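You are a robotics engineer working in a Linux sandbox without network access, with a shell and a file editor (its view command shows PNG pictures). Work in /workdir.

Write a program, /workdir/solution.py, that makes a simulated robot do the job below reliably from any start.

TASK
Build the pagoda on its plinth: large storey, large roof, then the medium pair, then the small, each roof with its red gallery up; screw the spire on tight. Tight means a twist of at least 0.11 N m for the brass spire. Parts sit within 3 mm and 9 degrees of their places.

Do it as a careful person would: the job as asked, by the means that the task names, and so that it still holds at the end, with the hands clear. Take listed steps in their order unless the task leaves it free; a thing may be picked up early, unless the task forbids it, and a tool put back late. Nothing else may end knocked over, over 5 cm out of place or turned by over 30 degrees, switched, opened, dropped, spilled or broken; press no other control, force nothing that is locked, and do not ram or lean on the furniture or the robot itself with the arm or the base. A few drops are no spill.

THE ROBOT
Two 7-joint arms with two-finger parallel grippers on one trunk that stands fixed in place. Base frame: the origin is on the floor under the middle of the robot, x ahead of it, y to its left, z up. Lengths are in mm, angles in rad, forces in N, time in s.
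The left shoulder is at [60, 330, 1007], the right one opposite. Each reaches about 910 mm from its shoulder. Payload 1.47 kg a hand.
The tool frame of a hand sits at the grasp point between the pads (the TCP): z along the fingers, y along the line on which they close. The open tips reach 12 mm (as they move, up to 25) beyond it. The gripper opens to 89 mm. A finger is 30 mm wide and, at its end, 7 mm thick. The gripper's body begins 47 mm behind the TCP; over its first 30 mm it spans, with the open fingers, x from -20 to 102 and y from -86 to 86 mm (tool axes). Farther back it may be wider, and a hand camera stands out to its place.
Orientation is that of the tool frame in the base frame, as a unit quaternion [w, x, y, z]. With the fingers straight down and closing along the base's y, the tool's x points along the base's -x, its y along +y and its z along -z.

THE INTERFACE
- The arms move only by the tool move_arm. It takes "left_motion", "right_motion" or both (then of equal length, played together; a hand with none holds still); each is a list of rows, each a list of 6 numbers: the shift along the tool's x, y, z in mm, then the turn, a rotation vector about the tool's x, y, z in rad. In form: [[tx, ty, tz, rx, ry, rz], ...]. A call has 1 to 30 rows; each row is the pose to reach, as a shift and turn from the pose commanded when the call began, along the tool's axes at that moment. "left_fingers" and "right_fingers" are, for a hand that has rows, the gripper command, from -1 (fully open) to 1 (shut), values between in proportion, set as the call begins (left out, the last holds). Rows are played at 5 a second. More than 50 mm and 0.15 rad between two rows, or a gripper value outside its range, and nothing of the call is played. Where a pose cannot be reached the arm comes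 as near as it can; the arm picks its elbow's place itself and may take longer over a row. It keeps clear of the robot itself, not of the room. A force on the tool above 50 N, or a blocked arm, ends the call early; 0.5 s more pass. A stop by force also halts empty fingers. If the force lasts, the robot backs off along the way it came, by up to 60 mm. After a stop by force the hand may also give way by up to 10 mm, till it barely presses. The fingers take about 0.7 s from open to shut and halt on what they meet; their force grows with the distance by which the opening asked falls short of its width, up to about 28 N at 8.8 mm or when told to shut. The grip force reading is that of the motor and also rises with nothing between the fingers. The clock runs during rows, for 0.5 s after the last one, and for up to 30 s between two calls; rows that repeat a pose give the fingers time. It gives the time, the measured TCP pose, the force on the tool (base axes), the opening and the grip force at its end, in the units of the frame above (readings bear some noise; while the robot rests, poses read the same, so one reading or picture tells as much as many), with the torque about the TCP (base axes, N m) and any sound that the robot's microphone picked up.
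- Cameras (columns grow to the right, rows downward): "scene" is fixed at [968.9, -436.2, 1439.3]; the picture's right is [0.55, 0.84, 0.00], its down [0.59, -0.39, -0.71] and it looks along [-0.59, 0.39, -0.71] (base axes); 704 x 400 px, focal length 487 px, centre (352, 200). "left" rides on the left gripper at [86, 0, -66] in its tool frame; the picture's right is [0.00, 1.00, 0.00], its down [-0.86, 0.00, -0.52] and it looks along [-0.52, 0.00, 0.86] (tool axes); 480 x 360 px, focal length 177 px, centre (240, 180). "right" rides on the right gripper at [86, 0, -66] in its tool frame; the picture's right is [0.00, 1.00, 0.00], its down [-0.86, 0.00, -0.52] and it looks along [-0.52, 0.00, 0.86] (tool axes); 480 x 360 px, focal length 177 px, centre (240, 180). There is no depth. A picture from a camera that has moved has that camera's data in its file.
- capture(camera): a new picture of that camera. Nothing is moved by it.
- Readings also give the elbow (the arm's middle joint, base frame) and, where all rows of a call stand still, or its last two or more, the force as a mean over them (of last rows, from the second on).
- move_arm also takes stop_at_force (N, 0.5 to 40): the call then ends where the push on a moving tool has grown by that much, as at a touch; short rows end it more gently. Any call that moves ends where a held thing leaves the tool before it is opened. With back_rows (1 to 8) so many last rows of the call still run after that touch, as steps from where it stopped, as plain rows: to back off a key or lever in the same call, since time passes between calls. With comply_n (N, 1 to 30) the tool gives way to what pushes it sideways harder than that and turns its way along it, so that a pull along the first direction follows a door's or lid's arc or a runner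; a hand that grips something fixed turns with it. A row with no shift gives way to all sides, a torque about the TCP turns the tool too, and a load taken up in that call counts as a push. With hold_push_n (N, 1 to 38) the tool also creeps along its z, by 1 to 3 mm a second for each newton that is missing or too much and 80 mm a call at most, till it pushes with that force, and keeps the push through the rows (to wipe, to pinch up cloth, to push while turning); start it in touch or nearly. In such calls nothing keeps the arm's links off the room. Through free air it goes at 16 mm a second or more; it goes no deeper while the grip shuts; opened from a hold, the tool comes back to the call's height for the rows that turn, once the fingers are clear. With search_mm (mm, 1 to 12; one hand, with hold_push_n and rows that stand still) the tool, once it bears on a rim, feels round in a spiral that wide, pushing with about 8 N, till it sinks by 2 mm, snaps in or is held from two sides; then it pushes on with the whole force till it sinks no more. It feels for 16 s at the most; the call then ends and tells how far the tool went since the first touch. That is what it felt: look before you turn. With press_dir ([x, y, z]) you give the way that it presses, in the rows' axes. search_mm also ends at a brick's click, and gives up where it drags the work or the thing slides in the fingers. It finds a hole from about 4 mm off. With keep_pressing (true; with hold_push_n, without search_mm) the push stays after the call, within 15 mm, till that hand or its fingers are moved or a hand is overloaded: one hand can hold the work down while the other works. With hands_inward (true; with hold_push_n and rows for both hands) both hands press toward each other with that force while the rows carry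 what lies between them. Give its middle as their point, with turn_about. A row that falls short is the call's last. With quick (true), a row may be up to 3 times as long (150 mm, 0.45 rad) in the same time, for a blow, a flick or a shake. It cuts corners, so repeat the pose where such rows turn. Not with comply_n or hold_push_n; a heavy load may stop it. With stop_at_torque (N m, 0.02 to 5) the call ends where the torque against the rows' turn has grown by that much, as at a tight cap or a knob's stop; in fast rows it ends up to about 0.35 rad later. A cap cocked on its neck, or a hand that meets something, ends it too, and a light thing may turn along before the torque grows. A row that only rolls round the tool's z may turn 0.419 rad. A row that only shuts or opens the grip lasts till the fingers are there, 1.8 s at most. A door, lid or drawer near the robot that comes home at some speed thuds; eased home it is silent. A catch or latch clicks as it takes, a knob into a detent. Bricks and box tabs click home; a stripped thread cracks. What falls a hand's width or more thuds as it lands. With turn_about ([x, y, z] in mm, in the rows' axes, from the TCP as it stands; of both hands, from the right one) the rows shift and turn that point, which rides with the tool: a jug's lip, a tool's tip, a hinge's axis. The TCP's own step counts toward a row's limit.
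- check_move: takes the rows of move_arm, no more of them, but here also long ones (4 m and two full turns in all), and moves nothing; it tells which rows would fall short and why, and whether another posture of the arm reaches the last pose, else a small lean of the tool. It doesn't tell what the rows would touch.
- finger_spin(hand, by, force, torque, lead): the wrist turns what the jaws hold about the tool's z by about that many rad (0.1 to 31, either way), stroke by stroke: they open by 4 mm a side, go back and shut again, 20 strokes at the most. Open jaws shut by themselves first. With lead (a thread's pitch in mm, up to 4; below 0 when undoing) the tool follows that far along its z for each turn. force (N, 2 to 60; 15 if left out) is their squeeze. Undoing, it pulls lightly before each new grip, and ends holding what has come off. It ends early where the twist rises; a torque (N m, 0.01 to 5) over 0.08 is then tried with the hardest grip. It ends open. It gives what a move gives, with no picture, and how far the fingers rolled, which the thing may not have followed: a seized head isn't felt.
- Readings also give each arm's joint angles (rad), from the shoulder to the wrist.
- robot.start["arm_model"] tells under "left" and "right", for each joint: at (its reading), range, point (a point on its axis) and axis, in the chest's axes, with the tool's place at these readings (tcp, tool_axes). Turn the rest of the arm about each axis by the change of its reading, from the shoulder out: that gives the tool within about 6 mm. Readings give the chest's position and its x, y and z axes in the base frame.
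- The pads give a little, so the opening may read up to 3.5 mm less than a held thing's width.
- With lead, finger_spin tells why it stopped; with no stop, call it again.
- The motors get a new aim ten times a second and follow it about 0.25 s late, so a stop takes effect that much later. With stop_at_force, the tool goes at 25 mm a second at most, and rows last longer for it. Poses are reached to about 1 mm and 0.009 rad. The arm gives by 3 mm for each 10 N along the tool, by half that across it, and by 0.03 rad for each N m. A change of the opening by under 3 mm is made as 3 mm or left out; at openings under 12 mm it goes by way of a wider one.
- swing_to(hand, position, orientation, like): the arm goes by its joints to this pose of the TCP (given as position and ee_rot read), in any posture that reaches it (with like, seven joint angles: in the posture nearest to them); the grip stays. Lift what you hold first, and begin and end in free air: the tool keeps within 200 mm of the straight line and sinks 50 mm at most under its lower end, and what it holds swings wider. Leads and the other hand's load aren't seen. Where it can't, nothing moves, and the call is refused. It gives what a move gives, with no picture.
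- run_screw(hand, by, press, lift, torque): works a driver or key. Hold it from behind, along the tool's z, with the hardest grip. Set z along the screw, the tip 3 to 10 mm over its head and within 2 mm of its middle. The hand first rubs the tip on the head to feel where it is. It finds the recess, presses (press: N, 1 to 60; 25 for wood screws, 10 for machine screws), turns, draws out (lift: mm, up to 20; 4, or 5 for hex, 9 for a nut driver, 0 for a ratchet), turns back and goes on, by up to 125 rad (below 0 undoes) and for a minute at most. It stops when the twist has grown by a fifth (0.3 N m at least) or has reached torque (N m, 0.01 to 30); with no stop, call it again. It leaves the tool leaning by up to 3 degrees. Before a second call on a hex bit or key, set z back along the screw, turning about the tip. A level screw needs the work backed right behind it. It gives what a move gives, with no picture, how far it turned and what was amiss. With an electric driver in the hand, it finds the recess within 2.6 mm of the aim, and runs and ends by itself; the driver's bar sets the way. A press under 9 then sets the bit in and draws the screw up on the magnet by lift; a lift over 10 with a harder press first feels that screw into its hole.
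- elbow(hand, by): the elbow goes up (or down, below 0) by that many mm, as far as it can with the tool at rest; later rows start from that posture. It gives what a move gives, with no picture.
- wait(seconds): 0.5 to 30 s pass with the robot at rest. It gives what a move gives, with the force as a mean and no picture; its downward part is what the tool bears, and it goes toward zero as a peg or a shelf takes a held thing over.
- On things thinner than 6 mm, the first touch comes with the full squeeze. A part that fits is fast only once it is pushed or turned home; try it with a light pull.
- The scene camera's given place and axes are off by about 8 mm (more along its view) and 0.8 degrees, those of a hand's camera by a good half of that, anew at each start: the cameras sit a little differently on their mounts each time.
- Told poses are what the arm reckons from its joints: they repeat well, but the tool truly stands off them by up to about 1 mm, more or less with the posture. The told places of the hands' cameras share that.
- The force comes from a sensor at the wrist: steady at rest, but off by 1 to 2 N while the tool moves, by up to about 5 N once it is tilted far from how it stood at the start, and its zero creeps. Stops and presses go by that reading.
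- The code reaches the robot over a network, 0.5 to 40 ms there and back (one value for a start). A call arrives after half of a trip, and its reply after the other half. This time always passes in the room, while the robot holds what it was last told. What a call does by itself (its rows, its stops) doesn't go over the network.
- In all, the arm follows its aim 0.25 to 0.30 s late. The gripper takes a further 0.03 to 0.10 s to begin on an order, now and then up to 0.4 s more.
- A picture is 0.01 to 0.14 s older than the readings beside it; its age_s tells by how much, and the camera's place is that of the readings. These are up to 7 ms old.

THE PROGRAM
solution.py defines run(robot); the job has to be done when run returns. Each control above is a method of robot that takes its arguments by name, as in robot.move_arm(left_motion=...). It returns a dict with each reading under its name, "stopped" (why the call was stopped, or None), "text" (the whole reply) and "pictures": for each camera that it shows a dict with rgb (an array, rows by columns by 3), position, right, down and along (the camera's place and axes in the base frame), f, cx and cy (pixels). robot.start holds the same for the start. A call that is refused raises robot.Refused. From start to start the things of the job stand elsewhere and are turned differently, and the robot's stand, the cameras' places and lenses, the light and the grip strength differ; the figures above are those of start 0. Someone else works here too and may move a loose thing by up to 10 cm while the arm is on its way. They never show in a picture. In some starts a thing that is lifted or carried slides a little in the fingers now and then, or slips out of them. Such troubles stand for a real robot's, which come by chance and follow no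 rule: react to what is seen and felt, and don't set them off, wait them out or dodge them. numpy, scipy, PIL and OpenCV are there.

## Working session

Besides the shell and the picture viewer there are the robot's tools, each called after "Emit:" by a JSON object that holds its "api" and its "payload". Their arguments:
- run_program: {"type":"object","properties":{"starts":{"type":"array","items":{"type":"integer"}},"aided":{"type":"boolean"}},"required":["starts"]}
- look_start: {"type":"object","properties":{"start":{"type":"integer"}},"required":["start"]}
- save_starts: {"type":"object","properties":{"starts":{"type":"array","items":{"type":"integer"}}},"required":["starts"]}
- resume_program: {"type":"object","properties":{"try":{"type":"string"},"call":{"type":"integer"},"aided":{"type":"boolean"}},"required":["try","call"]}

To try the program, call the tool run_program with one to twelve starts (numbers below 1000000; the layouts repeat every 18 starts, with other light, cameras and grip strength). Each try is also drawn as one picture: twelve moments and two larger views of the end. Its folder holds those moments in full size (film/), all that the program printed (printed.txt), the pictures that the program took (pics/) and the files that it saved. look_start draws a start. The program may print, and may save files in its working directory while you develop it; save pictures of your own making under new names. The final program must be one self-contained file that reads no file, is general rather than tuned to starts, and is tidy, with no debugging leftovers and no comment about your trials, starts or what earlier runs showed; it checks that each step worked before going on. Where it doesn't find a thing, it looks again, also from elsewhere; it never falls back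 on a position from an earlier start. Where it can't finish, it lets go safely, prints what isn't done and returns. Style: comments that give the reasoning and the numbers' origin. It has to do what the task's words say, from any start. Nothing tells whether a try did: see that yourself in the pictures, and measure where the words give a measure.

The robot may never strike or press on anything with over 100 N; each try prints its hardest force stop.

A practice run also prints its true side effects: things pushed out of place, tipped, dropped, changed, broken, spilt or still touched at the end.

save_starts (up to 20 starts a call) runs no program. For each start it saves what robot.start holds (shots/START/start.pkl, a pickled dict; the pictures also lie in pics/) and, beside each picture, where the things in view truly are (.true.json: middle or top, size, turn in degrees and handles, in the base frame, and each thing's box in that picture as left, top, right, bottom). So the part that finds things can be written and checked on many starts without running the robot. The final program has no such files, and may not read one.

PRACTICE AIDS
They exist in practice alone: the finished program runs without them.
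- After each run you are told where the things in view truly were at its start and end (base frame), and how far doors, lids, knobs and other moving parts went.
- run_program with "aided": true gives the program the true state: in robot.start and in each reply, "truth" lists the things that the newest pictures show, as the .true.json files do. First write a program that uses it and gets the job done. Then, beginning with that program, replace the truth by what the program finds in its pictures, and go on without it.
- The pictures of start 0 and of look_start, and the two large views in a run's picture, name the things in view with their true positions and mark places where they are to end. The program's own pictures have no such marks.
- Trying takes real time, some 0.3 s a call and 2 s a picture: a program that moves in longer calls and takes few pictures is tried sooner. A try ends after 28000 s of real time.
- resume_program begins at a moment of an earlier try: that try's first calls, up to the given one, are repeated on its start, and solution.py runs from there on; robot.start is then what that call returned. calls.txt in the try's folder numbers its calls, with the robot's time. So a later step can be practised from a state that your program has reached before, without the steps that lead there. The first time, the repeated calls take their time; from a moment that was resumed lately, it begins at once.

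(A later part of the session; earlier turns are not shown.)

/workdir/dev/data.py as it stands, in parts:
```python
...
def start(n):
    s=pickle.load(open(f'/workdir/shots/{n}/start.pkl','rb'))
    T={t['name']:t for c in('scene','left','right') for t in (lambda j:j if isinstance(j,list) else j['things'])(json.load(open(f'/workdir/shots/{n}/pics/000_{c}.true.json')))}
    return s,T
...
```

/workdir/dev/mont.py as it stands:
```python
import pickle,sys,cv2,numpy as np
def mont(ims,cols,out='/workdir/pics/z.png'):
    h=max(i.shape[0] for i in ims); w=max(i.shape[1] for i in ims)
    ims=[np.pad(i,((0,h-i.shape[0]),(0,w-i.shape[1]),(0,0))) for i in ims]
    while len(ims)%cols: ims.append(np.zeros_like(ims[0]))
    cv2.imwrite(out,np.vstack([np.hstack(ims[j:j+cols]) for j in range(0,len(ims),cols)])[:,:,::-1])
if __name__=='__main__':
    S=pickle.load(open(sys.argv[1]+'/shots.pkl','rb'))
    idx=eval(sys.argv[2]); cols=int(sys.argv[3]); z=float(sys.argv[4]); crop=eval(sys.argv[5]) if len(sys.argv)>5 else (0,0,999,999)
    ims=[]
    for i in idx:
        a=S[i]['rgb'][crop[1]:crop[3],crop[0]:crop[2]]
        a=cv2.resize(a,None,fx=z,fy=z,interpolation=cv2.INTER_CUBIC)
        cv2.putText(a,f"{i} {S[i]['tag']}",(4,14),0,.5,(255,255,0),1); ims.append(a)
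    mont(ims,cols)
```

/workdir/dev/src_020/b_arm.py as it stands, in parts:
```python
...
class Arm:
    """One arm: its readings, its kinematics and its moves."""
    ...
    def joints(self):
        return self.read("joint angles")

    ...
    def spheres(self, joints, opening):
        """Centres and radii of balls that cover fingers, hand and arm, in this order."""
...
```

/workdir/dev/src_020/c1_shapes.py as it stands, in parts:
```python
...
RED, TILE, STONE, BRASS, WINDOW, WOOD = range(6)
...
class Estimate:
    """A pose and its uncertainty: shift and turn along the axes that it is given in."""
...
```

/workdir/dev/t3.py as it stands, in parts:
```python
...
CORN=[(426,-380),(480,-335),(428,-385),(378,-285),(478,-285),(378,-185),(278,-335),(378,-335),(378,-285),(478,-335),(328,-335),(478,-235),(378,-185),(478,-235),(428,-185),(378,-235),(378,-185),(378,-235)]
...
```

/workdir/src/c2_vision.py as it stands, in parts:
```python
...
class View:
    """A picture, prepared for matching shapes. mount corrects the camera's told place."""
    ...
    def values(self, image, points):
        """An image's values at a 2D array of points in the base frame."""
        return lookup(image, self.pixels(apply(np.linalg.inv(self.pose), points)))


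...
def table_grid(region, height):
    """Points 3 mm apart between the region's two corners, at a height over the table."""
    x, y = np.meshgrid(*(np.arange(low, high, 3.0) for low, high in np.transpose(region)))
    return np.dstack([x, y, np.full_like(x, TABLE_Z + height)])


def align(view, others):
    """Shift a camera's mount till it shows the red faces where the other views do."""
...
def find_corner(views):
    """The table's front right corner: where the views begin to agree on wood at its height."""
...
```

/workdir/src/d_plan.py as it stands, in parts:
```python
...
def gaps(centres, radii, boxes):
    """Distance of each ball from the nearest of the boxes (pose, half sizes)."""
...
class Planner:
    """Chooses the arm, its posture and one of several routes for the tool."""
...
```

```bash
cd /workdir && cat src/i_job.py src/z_dbg.py; cat dev/sub.py dev/t1.py dev/t3.py; ls shots runs
```

```text
# ---- The job

ATTEMPTS = 6  # at each step


def attempt(errand, bench, part):
    """Run an errand; if there is no room for it, move the part first."""
    try:
        planned = errand(bench, part)
    except NoWay:
        log('RELAY')  #DBG
        Relay(bench, part).run()
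        planned = errand(bench, part)
    planned.run()


def fit(bench, part):
    if part.pose is None:
        raise Lost(part)
    if part.kind == "roof" and part.overturned:
        log('FLIP')  #DBG
        attempt(Flip, bench, part)
        if part.overturned:
            raise Trouble(f"the {part.name} lies upside down")
    if not part.on_post:
        attempt(Delivery, bench, part)
    if part is bench.spire:
        save(bench)  #DBG
        Screwing(bench).run()
    bench.add_to_pagoda(part)


def let_go(bench):
    """Open the working hand, which by now carries nothing, and take it out into free air."""
    if bench.planner:
        arm = bench.planner.active
        arm.set_fingers(max(arm.opening, LOOSE_GRIP))
        arm.withdraw()


def persist(bench, step, *arguments):
    """Do a step; after a mishap get clear, look again and try anew. Returns what went wrong."""
    for mishaps in range(ATTEMPTS):
        try:
            if mishaps and bench.planner:
                bench.planner.variety = mishaps
                let_go(bench)
                bench.take_stock()
            step(*arguments)
            bench.planner.variety = 0
            return None
        except Trouble as trouble:
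            log('TROUBLE', trouble)  #DBG
            last = trouble
    return last


def run(robot):
    bench = Bench(robot)
    load(bench)  #DBG
    trouble = persist(bench, bench.survey)
    for part in list(bench.loose):
        if not trouble:
            log(part.name); save(bench)  #DBG
            trouble = persist(bench, fit, bench, part)
    if trouble:
        print(f"Not done, as {trouble}. Still to be fitted:",
              ", ".join(part.name for part in bench.loose))
        with contextlib.suppress(Trouble):
            let_go(bench)
    else:
        bench.planner.retire(bench.planner.active)
        print("The pagoda is built and its spire is tight.")


import pickle, time, base64, traceback
np.set_printoptions(precision=2, suppress=True, linewidth=250)
LOG, NOTES, STATES = [], [], {}
RESUME = None
INJECT = {}
def inject(e):
    q = INJECT.get(e.part.name)
    if not q or isinstance(e, Relay): return
    mode, arm, p = q.pop(0), e.arm, e.part; log('INJECT', mode)
    if mode == 'tip':
        lean = math.asin(-(e.grasp[:3, :3].T @ Z)[0]); ang = (100 if p.kind == 'roof' else 85) * DEG
        pose = arm.pose @ turn(np.sign(lean + 1e-3) * ang * Y)
        arm.move(pose); low = apply(arm.pose @ p.pose, p.shape.edges[:, :3])[:, 2].min()
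        arm.move(shifted(arm.pose, (TABLE_Z + 25 - low) * Z), step=15, stop_at_force=8)
        arm.set_fingers(88); arm.move(pose)
    elif mode == 'mid':
        arm.move(shifted(arm.pose, -100 * Z) @ turn(0.3 * Y)); arm.set_fingers(88)
    else:
        arm.move(arm.pose @ turn(0.3 * Y)); arm.set_fingers(88)
    arm.set_fingers(0)
    raise Trouble('injected ' + mode)
def log(*a):
    line = ' '.join(str(v) for v in a)
    LOG.append('%3d %4.0f ' % (Spy.calls, Spy.t) + line)
    if any(k in line for k in ('TROUBLE', 'RELAY', 'refused', 'FLIP', 'STEADY False')): print(LOG[-1][:110])
class Spy:
    calls, t, T, born = 0, 0, {}, time.time()
    def __init__(s, r):
        s.r, s.start, s.Refused, s.pics = r, dict(r.start), r.Refused, []
        Spy.T.update({t['name']: t for t in r.start.get('truth') or []})
    def __getattr__(s, n):
        def f(**kw):
            if Spy.calls > 1000 or time.time() - Spy.born > 6000: raise RuntimeError('DBG cap')
            o = getattr(s.r, n)(**kw); Spy.calls += 1; Spy.t = o.get('t', Spy.t)
            Spy.T.update({t['name']: t for t in o.get('truth') or []})
            if n != 'capture':
                x = [l for l in o['text'].split('\n') if l and not l.startswith(('left_', 'right_', 't:', 'chest', 'left joints', 'right joints')) and 'mean' not in l and 'as much as was asked' not in l]
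                if x: log('     >', n, ' | '.join(x)[:260])
            return o
        return f
_run, _survey = run, Bench.survey
def run(robot):
    spy = Spy(robot)
    if RESUME:
        states = pickle.loads(base64.b64decode(RESUME)); o = robot.wait(seconds=0.5)
        Spy.state = min(states, key=lambda s: np.abs(np.r_[s['joints'][0], s['joints'][1]] - np.r_[o['left_joint angles'], o['right_joint angles']]).sum())
        spy.start.update(o); spy.start['arm_model'] = Spy.state['model']; Spy.calls = Spy.state['call'] + 1
    try: _run(spy)
    except Exception: log('CRASH', traceback.format_exc()); print(traceback.format_exc()[-600:])
    open('log.txt', 'w').write('\n'.join(LOG) + '\n')
    pickle.dump(NOTES, open('notes.pkl', 'wb')); pickle.dump(STATES, open('states.pkl', 'wb')); print('calls', Spy.calls, 't', Spy.t, 'cpu', round(time.process_time()), 'real', round(time.time() - Spy.born))
def save(b):
    L = lambda a: None if a is None else np.array(a).tolist()
    STATES[Spy.calls] = dict(call=Spy.calls, model=b.robot.start['arm_model'], joints=[L(a.joints) for a in b.arms], mounts={k: L(m.pose) for k, m in b.mounts.items()}, calibrated=[a.side for a in b.calibrated], active=b.planner.active.side, corner=L(b.corner), things={t.name: (L(t.pose), t.on_post, t.tumbled) for t in (b.pagoda, *b.loose)})
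    log('  state', Spy.calls)
def load(b):
    if not RESUME: return
    s = Spy.state; corner = np.array(s['corner'])
    b.corner = corner; b.planner = Planner(b.arms, corner)
    for k, m in s['mounts'].items(): b.mounts[k].pose = np.array(m)
    b.calibrated = {a for a in b.arms if a.side in s['calibrated']}; b.planner.active = next(a for a in b.arms if a.side == s['active'])
    for t in (b.pagoda, *b.loose):
        if t.name in s['things']:
            p, t.on_post, t.tumbled = s['things'][t.name]; t.set(None if p is None else np.array(p), ON_TABLE)
        else: b.add_to_pagoda(t)
    b.survey = lambda: None
def note(job, sightings):
    for g in sightings:
        v = g.view
        if not hasattr(v, 'rec'):
            v.rec = dict(rgb=v.rgb.astype(np.uint8), f=v.f, centre=v.centre, told=v.told, hand=v.hand, cover=v.cover, cam=[k for k, m in job.mounts.items() if m is v.mount][0])
    NOTES.append([dict(view=g.view.rec, mount=g.view.mount.pose, name=g.thing.name, held=bool(g.thing.holder), pose=g.pose, prior=g.pose if g.thing.pose is None else g.thing.pose, quality=g.quality, showing=g.showing, call=Spy.calls, height=job.pagoda.height, truth=dict(Spy.T), others=[(t.name, t.pose, bool(t.holder)) for t in job.things]) for g in sightings])
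def report(job, thing, sightings):
    name = {'plinth': 'pagoda plinth', 'spire': 'brass spire'}.get(thing.name) or thing.name.replace(' ', ' pagoda ')
    pose = sightings[-1].view.hand @ thing.pose if thing.holder else thing.pose
    c = apply(pose, (92.5 if thing is job.pagoda else thing.height / 2) * Z); t = Spy.T.get(name); sp = Spy.T.get('brass spire')
    p = NOTES[-1][0]['prior']
    log('  saw', thing.name, np.array([s.quality for s in sightings]), 'res', np.array([s.miss(thing.pose) for s in sightings]), 'moved', (thing.pose - p)[:3, 3].round(1), (Rotation.from_matrix(thing.pose[:3, :3] @ p[:3, :3].T).as_rotvec() / DEG).round(1), *(('err', (c - t['centre']).round(1)) if t else ()), *(('TRUE yaw', t['yaw'], 'spire', sp['yaw'], sp['centre']) if t and sp and job.spire.on_post else ()))
def sub(p,*pairs):
    p='/workdir/src/'+p; s=open(p).read()
    for a,b in pairs:
        assert s.count(a)==1,(s.count(a),a)
        s=s.replace(a,b)
    open(p,'w').write(s)
def cut(p,a,b,new):
    p='/workdir/src/'+p; s=open(p).read(); i=s.index(a); j=s.index(b,i+1) if b else len(s)
    open(p,'w').write(s[:i]+new+s[j:])
import sys; sys.path.insert(0,'/workdir/dev')
from data import *
things=make_things()
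for n in eval(sys.argv[1]):
    s,T=start(n); t0=time.time(); rd=dict(s)
    class R: start=s
    V=[View(p,Estimate(np.eye(4),np.ones(6)),Arm(R,c,rd) if c!='scene' else None) for c,p in s['pictures'].items()]
    align(V[0],V[1:]); c=find_corner(V); b=T.get('new paperback'); 
    F=assign([f for v in V for t in things for f in candidates(v,t,[c-30,c+(420,900)],())],things,.09*3.5); tb=assign.table
    out=[]
    for i,t in enumerate(things):
        e=norm(apply(F[t].pose,t.height/2*Z)[:2]-T[tname(t)]['centre'][:2]) if t in F else 999
        r=np.sort(tb[i])[::-1]; out.append('%s %2.0f %.1f/%.1f%s'%(t.name[0]+t.name.split()[-1][:2],e,r[0],r[1],'!!!' if e>35 else ''))
    print('%2d'%n,c,c-(np.array(b['centre'][:2])-(330,377)) if b else '',' | '.join(out),'%.1fs'%(time.time()-t0))
import sys; sys.path.insert(0,'/workdir/dev')
import data; from data import *
CORN=[(426,-380),(480,-335),(428,-385),(378,-285),(478,-285),(378,-185),(278,-335),(378,-335),(378,-285),(478,-335),(328,-335),(478,-235),(378,-185),(478,-235),(428,-185),(378,-235),(378,-185),(378,-235)]
class Fake:
    class Refused(Exception): pass
    def __init__(s,st): s.start=st
    def swing_to(s,hand,position,orientation,like): return {'stopped':None,hand+'_position':position,hand+'_ee_rot':orientation,hand+'_joint angles':like}
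def setup(n):
    s,T=start(n); rd=dict(s); r=Fake(s); arms=[Arm(r,h,rd) for h in('left','right')]; things=make_things()
    for t in things:
        q=T[tname(t)]; t.pose=turn((q['yaw']-90)*DEG*Z)@t.rests[0]; t.pose[:2,3]+=q['centre'][:2]-t.middle[:2]
    return arms,things,Planner(arms,np.array(CORN[n])+(0,10))
if __name__=='__main__':
  last=[]
  data.log=lambda *a: last.append(a)
  for n in eval(sys.argv[1]):
    arms,(B,*parts),pl=setup(n); out=[]; t0=time.time(); import types; bn=types.SimpleNamespace(pagoda=B,corner=np.array(CORN[n]))
    pl.park(arms[1]); out.append('park %d %.1f'%(last[-1][2]//6*20,last[-1][3]))
    for i,p in enumerate(parts):
        pl.loose=[q.bounds for q in parts[i+1:]]; pl.pagoda=[(B.pose,[5,5,185])]+[(B.pose,[q.width/2,q.width/2,22+sum(k.height for k in parts[:j])-(12 if q.grip<q.width and j else 0)]) for j,q in enumerate([B]+parts[:i])]
        W=list(ways_to_post(p,bn))
        try:
            arm,c=pl.begin([w[2] for w in W],np.array([w[1] for w in W]),p.grip+SPARE,9); out.append('%s%s %3.0f %.1f'%(arm.side[0].upper(),'H' if c%6==5 else ' ',min(W[c][2][5][:2,3]-bn.corner),last[-1][3]))
        except NoWay: out.append('NONE   ')
        if i<6: B.height+=p.height
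    p.pose=B.pose@frame(178*Z); pl.pagoda.append(p.bounds); W=list(ways_to_spire(p,bn))
    try:
        arm,c=pl.begin([w[2] for w in W],[w[1] for w in W],LOOSE_GRIP,1); out.append('%s%-2d %.1f'%(arm.side[0].upper(),c,last[-1][3]))
    except NoWay: out.append('NONE   ')
    print('%2d'%n,' | '.join(out),'%.0fs'%(time.time()-t0),flush=True)
runs:
002_start13
003_start8
004_start5
005_start5
006_start5
007_start5
008_start5
009_start5
010_start5
011_start5
012_start5
013_start5
014_start0
014_start3
015_start1
015_start2
015_start3
015_start4
016_start1
016_start13
016_start2
016_start3
016_start4
016_start9
017_start9
018_start10
018_start11
018_start12
018_start14
018_start15
018_start16
018_start17
018_start18
018_start23
018_start3
018_start6
018_start7
019_start10
019_start14
019_start17
019_start3
020_start19
020_start20
020_start22
020_start24
020_start26
020_start27
020_start31
020_start33
020_start39
020_start41
020_start50
020_start52
021_start32
021_start42
021_start44
021_start45
021_start49

shots:
0
1
10
11
12
13
14
15
16
17
2
3
4
5
6
7
8
9
```

Emit:
{"api": "save_starts", "payload": {"starts": [24,42,60,78,96,28,46,64,82,18,19,20,21,22,23,25,26,27,29,30]}}

```text
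shots/24: start.pkl, pics/000_scene.true.json, pics/000_right.true.json, pics/000_left.true.json
shots/42: start.pkl, pics/000_scene.true.json, pics/000_right.true.json, pics/000_left.true.json
shots/60: start.pkl, pics/000_scene.true.json, pics/000_right.true.json, pics/000_left.true.json
shots/78: start.pkl, pics/000_scene.true.json, pics/000_right.true.json, pics/000_left.true.json
shots/96: start.pkl, pics/000_scene.true.json, pics/000_right.true.json, pics/000_left.true.json
shots/28: start.pkl, pics/000_scene.true.json, pics/000_right.true.json, pics/000_left.true.json
shots/46: start.pkl, pics/000_scene.true.json, pics/000_right.true.json, pics/000_left.true.json
shots/64: start.pkl, pics/000_scene.true.json, pics/000_right.true.json, pics/000_left.true.json
shots/82: start.pkl, pics/000_scene.true.json, pics/000_right.true.json, pics/000_left.true.json
shots/18: start.pkl, pics/000_scene.true.json, pics/000_right.true.json, pics/000_left.true.json
shots/19: start.pkl, pics/000_scene.true.json, pics/000_right.true.json, pics/000_left.true.json
shots/20: start.pkl, pics/000_scene.true.json, pics/000_right.true.json, pics/000_left.true.json
shots/21: start.pkl, pics/000_scene.true.json, pics/000_right.true.json, pics/000_left.true.json
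shots/22: start.pkl, pics/000_scene.true.json, pics/000_right.true.json, pics/000_left.true.json
shots/23: start.pkl, pics/000_scene.true.json, pics/000_right.true.json, pics/000_left.true.json
shots/25: start.pkl, pics/000_scene.true.json, pics/000_right.true.json, pics/000_left.true.json
shots/26: start.pkl, pics/000_scene.true.json, pics/000_right.true.json, pics/000_left.true.json
shots/27: start.pkl, pics/000_scene.true.json, pics/000_right.true.json, pics/000_left.true.json
shots/29: start.pkl, pics/000_scene.true.json, pics/000_right.true.json, pics/000_left.true.json
shots/30: start.pkl, pics/000_scene.true.json, pics/000_right.true.json, pics/000_left.true.json
```

Emit:
{"api": "save_starts", "payload": {"starts": [31,32,33,34,35,36,37,38,39,40,41,43,44,45,47,48,49,50,51,52]}}

```text
shots/31: start.pkl, pics/000_scene.true.json, pics/000_right.true.json, pics/000_left.true.json
shots/32: start.pkl, pics/000_scene.true.json, pics/000_right.true.json, pics/000_left.true.json
shots/33: start.pkl, pics/000_scene.true.json, pics/000_right.true.json, pics/000_left.true.json
shots/34: start.pkl, pics/000_scene.true.json, pics/000_right.true.json, pics/000_left.true.json
shots/35: start.pkl, pics/000_scene.true.json, pics/000_right.true.json, pics/000_left.true.json
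shots/36: start.pkl, pics/000_scene.true.json, pics/000_right.true.json, pics/000_left.true.json
shots/37: start.pkl, pics/000_scene.true.json, pics/000_right.true.json, pics/000_left.true.json
shots/38: start.pkl, pics/000_scene.true.json, pics/000_right.true.json, pics/000_left.true.json
shots/39: start.pkl, pics/000_scene.true.json, pics/000_right.true.json, pics/000_left.true.json
shots/40: start.pkl, pics/000_scene.true.json, pics/000_right.true.json, pics/000_left.true.json
shots/41: start.pkl, pics/000_scene.true.json, pics/000_right.true.json, pics/000_left.true.json
shots/43: start.pkl, pics/000_scene.true.json, pics/000_right.true.json, pics/000_left.true.json
shots/44: start.pkl, pics/000_scene.true.json, pics/000_right.true.json, pics/000_left.true.json
shots/45: start.pkl, pics/000_scene.true.json, pics/000_right.true.json, pics/000_left.true.json
shots/47: start.pkl, pics/000_scene.true.json, pics/000_right.true.json, pics/000_left.true.json
shots/48: start.pkl, pics/000_scene.true.json, pics/000_right.true.json, pics/000_left.true.json
shots/49: start.pkl, pics/000_scene.true.json, pics/000_right.true.json, pics/000_left.true.json
shots/50: start.pkl, pics/000_scene.true.json, pics/000_right.true.json, pics/000_left.true.json
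shots/51: start.pkl, pics/000_scene.true.json, pics/000_right.true.json, pics/000_left.true.json
shots/52: start.pkl, pics/000_scene.true.json, pics/000_right.true.json, pics/000_left.true.json
```

Emit:
{"api": "save_starts", "payload": {"starts": [53,54,55,56,57,58,59,61,62,63,65,66,67,68,69,70,71,72,73,74]}}

```text
shots/53: start.pkl, pics/000_scene.true.json, pics/000_right.true.json, pics/000_left.true.json
shots/54: start.pkl, pics/000_scene.true.json, pics/000_right.true.json, pics/000_left.true.json
shots/55: start.pkl, pics/000_scene.true.json, pics/000_right.true.json, pics/000_left.true.json
shots/56: start.pkl, pics/000_scene.true.json, pics/000_right.true.json, pics/000_left.true.json
shots/57: start.pkl, pics/000_scene.true.json, pics/000_right.true.json, pics/000_left.true.json
shots/58: start.pkl, pics/000_scene.true.json, pics/000_right.true.json, pics/000_left.true.json
shots/59: start.pkl, pics/000_scene.true.json, pics/000_right.true.json, pics/000_left.true.json
shots/61: start.pkl, pics/000_scene.true.json, pics/000_right.true.json, pics/000_left.true.json
shots/62: start.pkl, pics/000_scene.true.json, pics/000_right.true.json, pics/000_left.true.json
shots/63: start.pkl, pics/000_scene.true.json, pics/000_right.true.json, pics/000_left.true.json
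shots/65: start.pkl, pics/000_scene.true.json, pics/000_right.true.json, pics/000_left.true.json
shots/66: start.pkl, pics/000_scene.true.json, pics/000_right.true.json, pics/000_left.true.json
shots/67: start.pkl, pics/000_scene.true.json, pics/000_right.true.json, pics/000_left.true.json
shots/68: start.pkl, pics/000_scene.true.json, pics/000_right.true.json, pics/000_left.true.json
shots/69: start.pkl, pics/000_scene.true.json, pics/000_right.true.json, pics/000_left.true.json
shots/70: start.pkl, pics/000_scene.true.json, pics/000_right.true.json, pics/000_left.true.json
shots/71: start.pkl, pics/000_scene.true.json, pics/000_right.true.json, pics/000_left.true.json
shots/72: start.pkl, pics/000_scene.true.json, pics/000_right.true.json, pics/000_left.true.json
shots/73: start.pkl, pics/000_scene.true.json, pics/000_right.true.json, pics/000_left.true.json
shots/74: start.pkl, pics/000_scene.true.json, pics/000_right.true.json, pics/000_left.true.json
```

```bash
cd /workdir && cat dev/data.py; head -60 runs/021_start42/log.txt | cut -c1-230; ls shots/42 shots/42/pics
```

```text
import pickle,json,numpy as np
def start(n):
    s=pickle.load(open(f'/workdir/shots/{n}/start.pkl','rb'))
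    T={t['name']:t for c in('scene','left','right') for t in (lambda j:j if isinstance(j,list) else j['things'])(json.load(open(f'/workdir/shots/{n}/pics/000_{c}.true.json')))}
    return s,T
import glob,time,cv2,sys
from mont import mont
np.set_printoptions(precision=2,suppress=True,linewidth=200)
for _f in sorted(glob.glob('/workdir/src/*.py')): exec(compile(open(_f).read(),_f,'exec'))
def tname(t): return {'plinth':'pagoda plinth','spire':'brass spire'}.get(t.name) or t.name.replace(' ',' pagoda ')
def draw(view,sights,z=3,crop=None):
    im=cv2.resize(view.rgb.astype(np.uint8),None,fx=z,fy=z,interpolation=cv2.INTER_CUBIC); al=[]
    for s in sights:
        px=s.project(s.pose[None],s.edges)[0][0]; al.append(px)
        for u in px: cv2.circle(im,tuple(np.round((u+.5)*z-.5).astype(int).tolist()),1,(0,255,0),-1)
        if len(px): cv2.putText(im,'%s %.2f'%(s.thing.name[:9],s.quality),tuple((px.min(0)*z).astype(int).tolist()),0,.5,(0,255,255),1)
    if crop:
        c=np.concatenate(al+[view.centre[None]*1.0] if not sum(map(len,al)) else al); c=((c.min(0)+c.max(0))/2*z).astype(int); c=np.clip(c-crop//2,0,np.array(im.shape[1::-1])-crop); im=im[c[1]:c[1]+crop,c[0]:c[0]+crop]
    return im
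class FA:
    def __init__(s,st,h):
        q=st[h+'_ee_rot']; s.pose=frame(st[h+'_position'],Rotation.from_quat(q[1:]+q[:1]).as_rotvec()); s.opening=st[h+'_width']
def mkview(S,mounts): return View(S,mounts[S['cam']],FA(S['st'],S['cam']) if S['cam']!='scene' else None)
def place(t,T):
    q=T[tname(t)]; t.pose=turn((q['yaw']-90)*DEG*Z)@t.rests[0]; t.pose[:2,3]+=q['centre'][:2]-t.middle[:2]; t.set(t.pose,(5,5,.7,.004,.004,.1)); t.holder=None
def review(n,mount=None):
    r=n['view']; t=r['told']
    v=View(dict(rgb=r['rgb'],f=r['f'],cx=r['centre'][0]+.5,cy=r['centre'][1]+.5,position=t[:3,3],right=t[:3,0],down=t[:3,1],along=t[:3,2]),mount or Estimate(n['mount'],MOUNT_DOUBT))
    v.hand,v.cover=r['hand'],r['cover']; return v
_W={}
def world(n):
    h=n['height']
    if h not in _W:
        th=make_things()
        for t in th[1:7]:
            if th[0].height<h: th[0].shape.add(t.shape,th[0].height); th[0].height+=t.height
        _W[h]=th
    import copy
    D={t.name:copy.copy(t) for t in _W[h]}; o=[]
    for name,p,held in n['others']: D[name].pose=p; D[name].holder=held or None; o.append(D[name])
    return D[n['name']],o
def resight(n,mount=None,refine=True):
    v=review(n,mount); t,o=world(n); t.set(n['prior'],IN_HAND if n['held'] else ON_TABLE)
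    g=Sighting(v,t,n['pose'],(3,3,3,.02,.02,.05),o); g.quality=n['quality']
    return g.refine() if refine else g
  3    0 corner [ 276. -267.]
  3    0   find plinth [1.11 0.05](array([469., -58.]), np.float64(1.0)) large storey [1.29 0.34](array([ 427., -157.]), np.float64(1.0)) large roof [1.66 0.26](array([464.,  94.]), np.float64(1.0)) medium storey [1.75 0.76](array
  3    0   plan right 18 1.07 [-0.1  -0.99 -0.52  2.34 -0.43  1.71 -2.57]
  5    8      > swing_to stops so far: 1, the hardest at 64 N | stopped (right hand): the force on the tool passed its limit at 64 N (the readings are from after the stop); the commanded pose is now the measured one
  5    8   plan right 23 1.1 [-0.17 -0.96 -0.49  2.34 -0.4   1.69 -1.56]
  6   10      > swing_to stops so far: 2, the hardest at 64 N | stopped (right hand): the force on the tool passed its limit at 64 N (the readings are from after the stop); the commanded pose is now the measured one
  6   10   plan right 23 1.1 [-0.07 -1.01 -0.53  2.34 -0.45  1.73 -1.49]
  7   11      > swing_to stops so far: 3, the hardest at 68 N | stopped (right hand): the force on the tool passed its limit at 68 N (the readings are from after the stop); the commanded pose is now the measured one
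  7   11   plan right 23 1.1 [-0.5  -0.85 -0.33  2.36 -0.25  1.6  -1.78]
  8   12      > swing_to stops so far: 4, the hardest at 68 N | stopped (right hand): the force on the tool passed its limit at 64 N (the readings are from after the stop); the commanded pose is now the measured one
  8   12   plan right 23 1.11 [-0.59 -0.83 -0.28  2.36 -0.21  1.59 -1.83]
  9   13      > swing_to stops so far: 5, the hardest at 68 N | stopped (right hand): the force on the tool passed its limit at 62 N (the readings are from after the stop); the commanded pose is now the measured one
  9   13   plan right 23 1.11 [-0.6  -0.83 -0.27  2.36 -0.2   1.59 -1.84]
 10   14      > swing_to stops so far: 6, the hardest at 68 N | stopped (right hand): the force on the tool passed its limit at 57 N (the readings are from after the stop); the commanded pose is now the measured one
 10   14 TROUBLE no arm has a clear way
 11   15      > move_arm stops so far: 6, the hardest at 68 N
 11   15   plan left 25 0.51 [ 1.21  0.17 -0.5   1.67  0.08  1.32  0.52]
 12   18      > swing_to stops so far: 6, the hardest at 68 N
 13   20      > swing_to stops so far: 6, the hardest at 68 N
 14   21      > move_arm stops so far: 6, the hardest at 68 N
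 16   24      > move_arm stops so far: 6, the hardest at 68 N
 18   26      > move_arm stops so far: 6, the hardest at 68 N
 20   26   saw plinth [0.67 0.74 0.62 0.67] res [0.62 0.33 0.79 0.48] moved [-1.5  4.2 -0.1] [ 0.3  0.  -0.5] err [-2.7  0.6 -0.6]
 20   26   on post? large storey 0.09/0.9 [ 2. -1. -1.] Y 0.15/0.7 [  7.   6. -10.] n 0.09/0.9 [1. 0. 2.] Y 0.16/0.9 [-2.  2. -2.] Y
 20   26   find large storey [1.45 0.3 ](array([ 426., -151.]), np.float64(1.0)) large roof [1.3  0.34](array([466.,  98.]), np.float64(1.0)) medium storey [1.52 1.01](array([347., 146.]), np.float64(1.0)) medium roof [1.83 0.31](
 20   26   plan right 18 1.21 [-0.21 -0.94 -0.47  2.35 -0.38  1.67 -2.64]
 21   36      > swing_to stops so far: 7, the hardest at 68 N | stopped (right hand): the force on the tool passed its limit at 62 N (the readings are from after the stop); the commanded pose is now the measured one
 21   36   plan right 18 1.3 [-0.37 -0.89 -0.4   2.35 -0.31  1.63 -2.74]
 22   37      > swing_to stops so far: 8, the hardest at 68 N | stopped (right hand): the force on the tool passed its limit at 64 N (the readings are from after the stop); the commanded pose is now the measured one
 22   37   plan right 23 1.31 [-0.34 -0.9  -0.41  2.35 -0.32  1.64 -1.68]
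 23   38      > swing_to stops so far: 9, the hardest at 70 N | stopped (right hand): the force on the tool passed its limit at 70 N (the readings are from after the stop); the commanded pose is now the measured one
 23   38   plan right 23 1.31 [-0.04 -1.02 -0.54  2.33 -0.46  1.74 -1.48]
 24   39      > swing_to stops so far: 10, the hardest at 91 N | stopped (right hand): the force on the tool passed its limit at 91 N (the readings are from after the stop); the commanded pose is now the measured one
 24   39   plan right 23 1.31 [-0.39 -0.88 -0.39  2.36 -0.3   1.63 -1.71]
 25   40      > swing_to stops so far: 11, the hardest at 91 N | stopped (right hand): the force on the tool passed its limit at 65 N (the readings are from after the stop); the commanded pose is now the measured one
 25   40   plan right 23 1.31 [-0.47 -0.86 -0.35  2.36 -0.26  1.61 -1.76]
 26   41      > swing_to stops so far: 11, the hardest at 91 N
 27   42      > swing_to stops so far: 11, the hardest at 91 N
 28   43      > swing_to stops so far: 12, the hardest at 91 N | stopped (right hand): the force on the tool passed its limit at 62 N (the readings are from after the stop); the commanded pose is now the measured one
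 28   43 TROUBLE no arm has a clear way
 29   44      > move_arm stops so far: 12, the hardest at 91 N
 29   44   plan left 5 0.82 [ 0.41  0.49  0.5   1.26 -0.23  1.45 -2.43]
 30   47      > swing_to stops so far: 12, the hardest at 91 N
 31   50      > swing_to stops so far: 12, the hardest at 91 N
 32   52      > swing_to stops so far: 12, the hardest at 91 N
 33   53      > move_arm stops so far: 12, the hardest at 91 N
 35   56      > move_arm stops so far: 12, the hardest at 91 N
 37   58      > move_arm stops so far: 12, the hardest at 91 N
 39   58   saw plinth [0.67 0.74 0.69 0.73] res [0.73 0.58 0.65 1.55] moved [ 2.1 -2.3  0.4] [0.1 0.3 0.8] err [-0.2 -1.4 -0.1]
 39   58   on post? large storey 0.11/0.9 [ -4. -15.  -4.] n 0.17/0.8 [-3. -4. -4.] n 0.09/0.9 [ 1. -1.  1.] Y 0.16/1.0 [-1. 13.  4.] n
 39   58   find large storey [1.45 0.5 ](array([ 426., -156.]), np.float64(1.0)) large roof [2.22 0.17](array([467.,  96.]), np.float64(1.0)) medium storey [1.51 0.76](array([351., 142.]), np.float64(1.0)) medium roof [1.02 0.66](
 39   58   plan right 21 1.46 [-0.9  -0.79 -0.09  2.37 -0.06  1.56  0.08]
 40   68      > swing_to stops so far: 13, the hardest at 91 N | stopped (right hand): the force on the tool passed its limit at 78 N (the readings are from after the stop); the commanded pose is now the measured one
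 40   68   plan right 21 1.46 [-0.95 -0.79 -0.06  2.37 -0.04  1.56  0.05]
 41   69      > swing_to stops so far: 14, the hardest at 91 N | stopped (right hand): the force on the tool passed its limit at 62 N (the readings are from after the stop); the commanded pose is now the measured one
 41   69   plan right 21 1.46 [-0.69 -0.81 -0.22  2.37 -0.16  1.58  0.21]
 42   70      > swing_to stops so far: 15, the hardest at 91 N | stopped (right hand): the force on the tool passed its limit at 69 N (the readings are from after the stop); the commanded pose is now the measured one
 42   70   plan right 21 1.47 [-0.66 -0.82 -0.24  2.37 -0.17  1.58  0.22]
 43   71      > swing_to stops so far: 16, the hardest at 91 N | stopped (right hand): the force on the tool passed its limit at 64 N (the readings are from after the stop); the commanded pose is now the measured one
 43   71   plan right 21 1.47 [-0.65 -0.82 -0.24  2.37 -0.18  1.58  0.23]
shots/42:
pics
start.pkl

shots/42/pics:
000_left.json
000_left.png
000_left.true.json
000_right.json
000_right.png
000_right.true.json
000_scene.json
000_scene.png
000_scene.true.json
```

```bash
cd /workdir && cat > dev/t15.py <<'E'
# corner test on all saved starts
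import sys,os; sys.path.insert(0,'/workdir/dev')
from data import *
from t3 import CORN
def views(n):
    s,T=start(n); rd=dict(s)
    class R: start=s
    arms=[Arm(R,c,rd) for c in('left','right')]
    V=[View(s['pictures'][a.side],Estimate(np.eye(4),np.ones(6)),a) for a in arms]+[View(s['pictures']['scene'],Estimate(np.eye(4),np.ones(6)))]
    align(V[2],V[:2]); return V,arms,T
NS=sorted(map(int,os.listdir('/workdir/shots')),key=lambda n:(n%18,n))
if __name__=='__main__':
  last=-1
  for n in NS:
    V,arms,T=views(n); c=find_corner(V); b=T.get('new paperback')
    if n%18!=last: print('\n',n%18,CORN[n%18],end=' '); last=n%18
    pl=Planner(arms,np.array(CORN[n%18])); ce,ra=arms[1].spheres(arms[1].joints[None],88.7)
    print('| %d'%n,(c-CORN[n%18]).astype(int),(np.array(b['centre'][:2])-(330,377)-CORN[n%18]).round().astype(int) if b else '','g%.0f'%gaps(ce,ra,pl.room).min(),end=' ')
E
OMP_NUM_THREADS=1 python3 dev/t15.py; python3 -c "
import sys; sys.path.insert(0,'dev')
import cv2,numpy as np
a=[cv2.imread(f'shots/42/pics/000_{c}.png') for c in('scene','right','left')]
cv2.imwrite('pics/z.png',np.vstack([cv2.resize(a[0],(1440,818)),np.hstack([cv2.resize(x,(720,540)) for x in a[1:]])]))"
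```

```text
 0 (426, -380) | 0 [ 0 -1] [ 2 -5] g67 | 18 [-6 -4]  g110 | 36 [  3 -10]  g40 | 54 [-12  -7]  g68 | 72 [0 2] [ 2 -5] g49 
 1 (480, -335) | 1 [-9  5]  g134 | 19 [-6  2]  g86 | 37 [-3  5] [-2  0] g133 | 55 [-9  5]  g130 | 73 [-18   5]  g134 
 2 (428, -385) | 2 [-5  1]  g123 | 20 [-2  7] [0 0] g125 | 38 [-5 -2] [0 0] g114 | 56 [-2  4] [0 0] g132 | 74 [-8  4]  g114 
 3 (378, -285) | 3 [-3  3] [0 0] g48 | 21 [-12   6]  g19 | 39 [-6  3] [0 0] g102 | 57 [-3  6] [0 0] g88 
 4 (478, -285) | 4 [-1  9]  g109 | 22 [-31   0]  g183 | 40 [-34   6]  g108 | 58 [-31   0]  g184 
 5 (378, -185) | 5 [ 0 -1] [0 0] g78 | 23 [-3  2]  g75 | 41 [-3  5]  g80 | 59 [-3  5] [0 0] g71 
 6 (278, -335) | 6 [ 7 11] [0 0] g35 | 24 [ -5 -28] [0 0] g38 | 42 [-2 65] [0 0] g4 | 60 [-2  2] [0 0] g35 | 78 [ -8 -13] [0 0] g8 | 96 [ 4 11] [0 0] g15 
 7 (378, -335) | 7 [-3 -1]  g57 | 25 [ -6 -34]  g130 | 43 [ 0 11] [0 0] g24 | 61 [ -6 -82]  g44 
 8 (378, -285) | 8 [-12  -6] [0 0] g42 | 26 [-9 -3] [0 0] g93 | 44 [3 3] [0 0] g22 | 62 [-6 12] [0 0] g22 
 9 (478, -335) | 9 [-7 11]  g33 | 27 [-37  14]  g67 | 45 [-31 -49]  g201 | 63 [-7  2] [0 0] g94 
 10 (328, -335) | 10 [2 8] [0 0] g30 | 28 [ 2 -1] [0 0] g13 | 46 [-4  2] [0 0] g35 | 64 [2 8] [0 0] g18 | 82 [-7  5] [0 0] g30 
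 11 (478, -235) | 11 [-1  4]  g92 | 29 [-10  -5]  g165 | 47 [-16   1]  g162 | 65 [-13  13]  g114 
 12 (378, -185) | 12 [-3  5] [0 0] g70 | 30 [-6 -1] [0 0] g51 | 48 [ 0 -1]  g45 | 66 [-6 -4] [0 0] g77 
 13 (478, -235) | 13 [-4 43]  g160 | 31 [-16  -2]  g91 | 49 [-10   4]  g93 | 67 [-7  1]  g172 
 14 (428, -185) | 14 [-8  5]  g73 | 32 [-8 -4]  g53 | 50 [ -8 -73]  g48 | 68 [ -8 -76] [0 0] g68 
 15 (378, -235) | 15 [-12   1] [0 0] g54 | 33 [-3 -2] [0 0] g45 | 51 [-3 -2] [0 0] g32 | 69 [ 3 10] [0 0] g76 
 16 (378, -185) | 16 [3 8]  g9 | 34 [-9  8] [0 0] g44 | 52 [-3  2]  g49 | 70 [  0 -82] [0 0] g3 
 17 (378, -235) | 17 [-3 19]  g8 | 35 [6 1] [0 0] g30 | 53 [ 3 -2] [0 0] g15 | 71 [ 3 10] [0 0] g71 
```

View /workdir/pics/z.png

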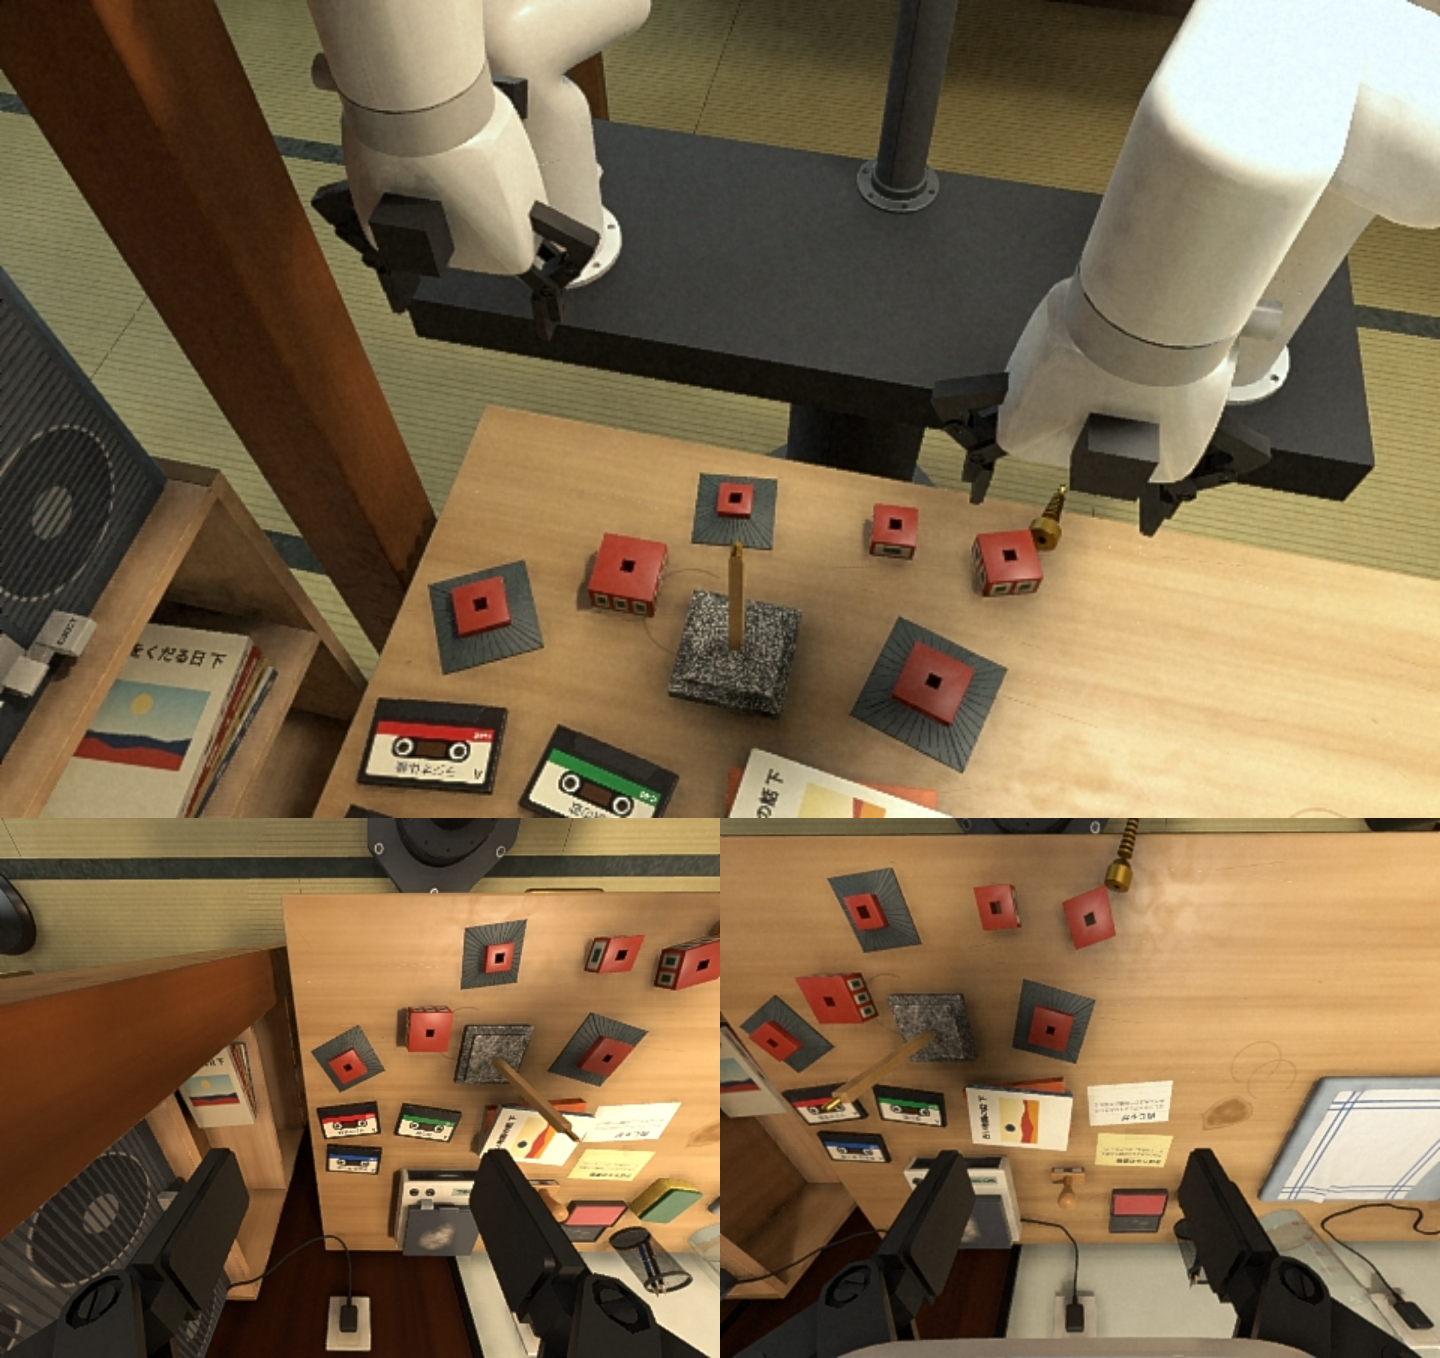

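```bash
cd /workdir && cat > /tmp/a.py <<'E'
import sys; sys.path.insert(0,'/workdir/dev')
from t15 import *
rows=[]
for n in (42,61,50,70,45,13,27,40):
    V,arms,T=views(n); grid=table_grid([(150,-600),(900,250)],0); r=[]
    for v in V:
        im=v.values(v.rgb,grid).astype(np.uint8)[...,::-1].copy(); c=((np.array(CORN[n%18])-(150,-600))/3).astype(int); cv2.circle(im,tuple(c.tolist()),3,(255,0,0),1); r.append(im)
    wood=sum(v.values(v.wood+v.paints[RED],grid) for v in V)/3; r.append(np.dstack([np.clip(wood*255,0,255).astype(np.uint8)]*3)); cv2.putText(r[0],str(n),(2,14),0,.5,(0,255,255),1)
    rows.append(np.hstack(r))
cv2.imwrite('pics/z.png',np.hstack([np.vstack(rows[:4]),np.vstack(rows[4:])]))
E
OMP_NUM_THREADS=1 python3 /tmp/a.py
```

```text
(no output)
```

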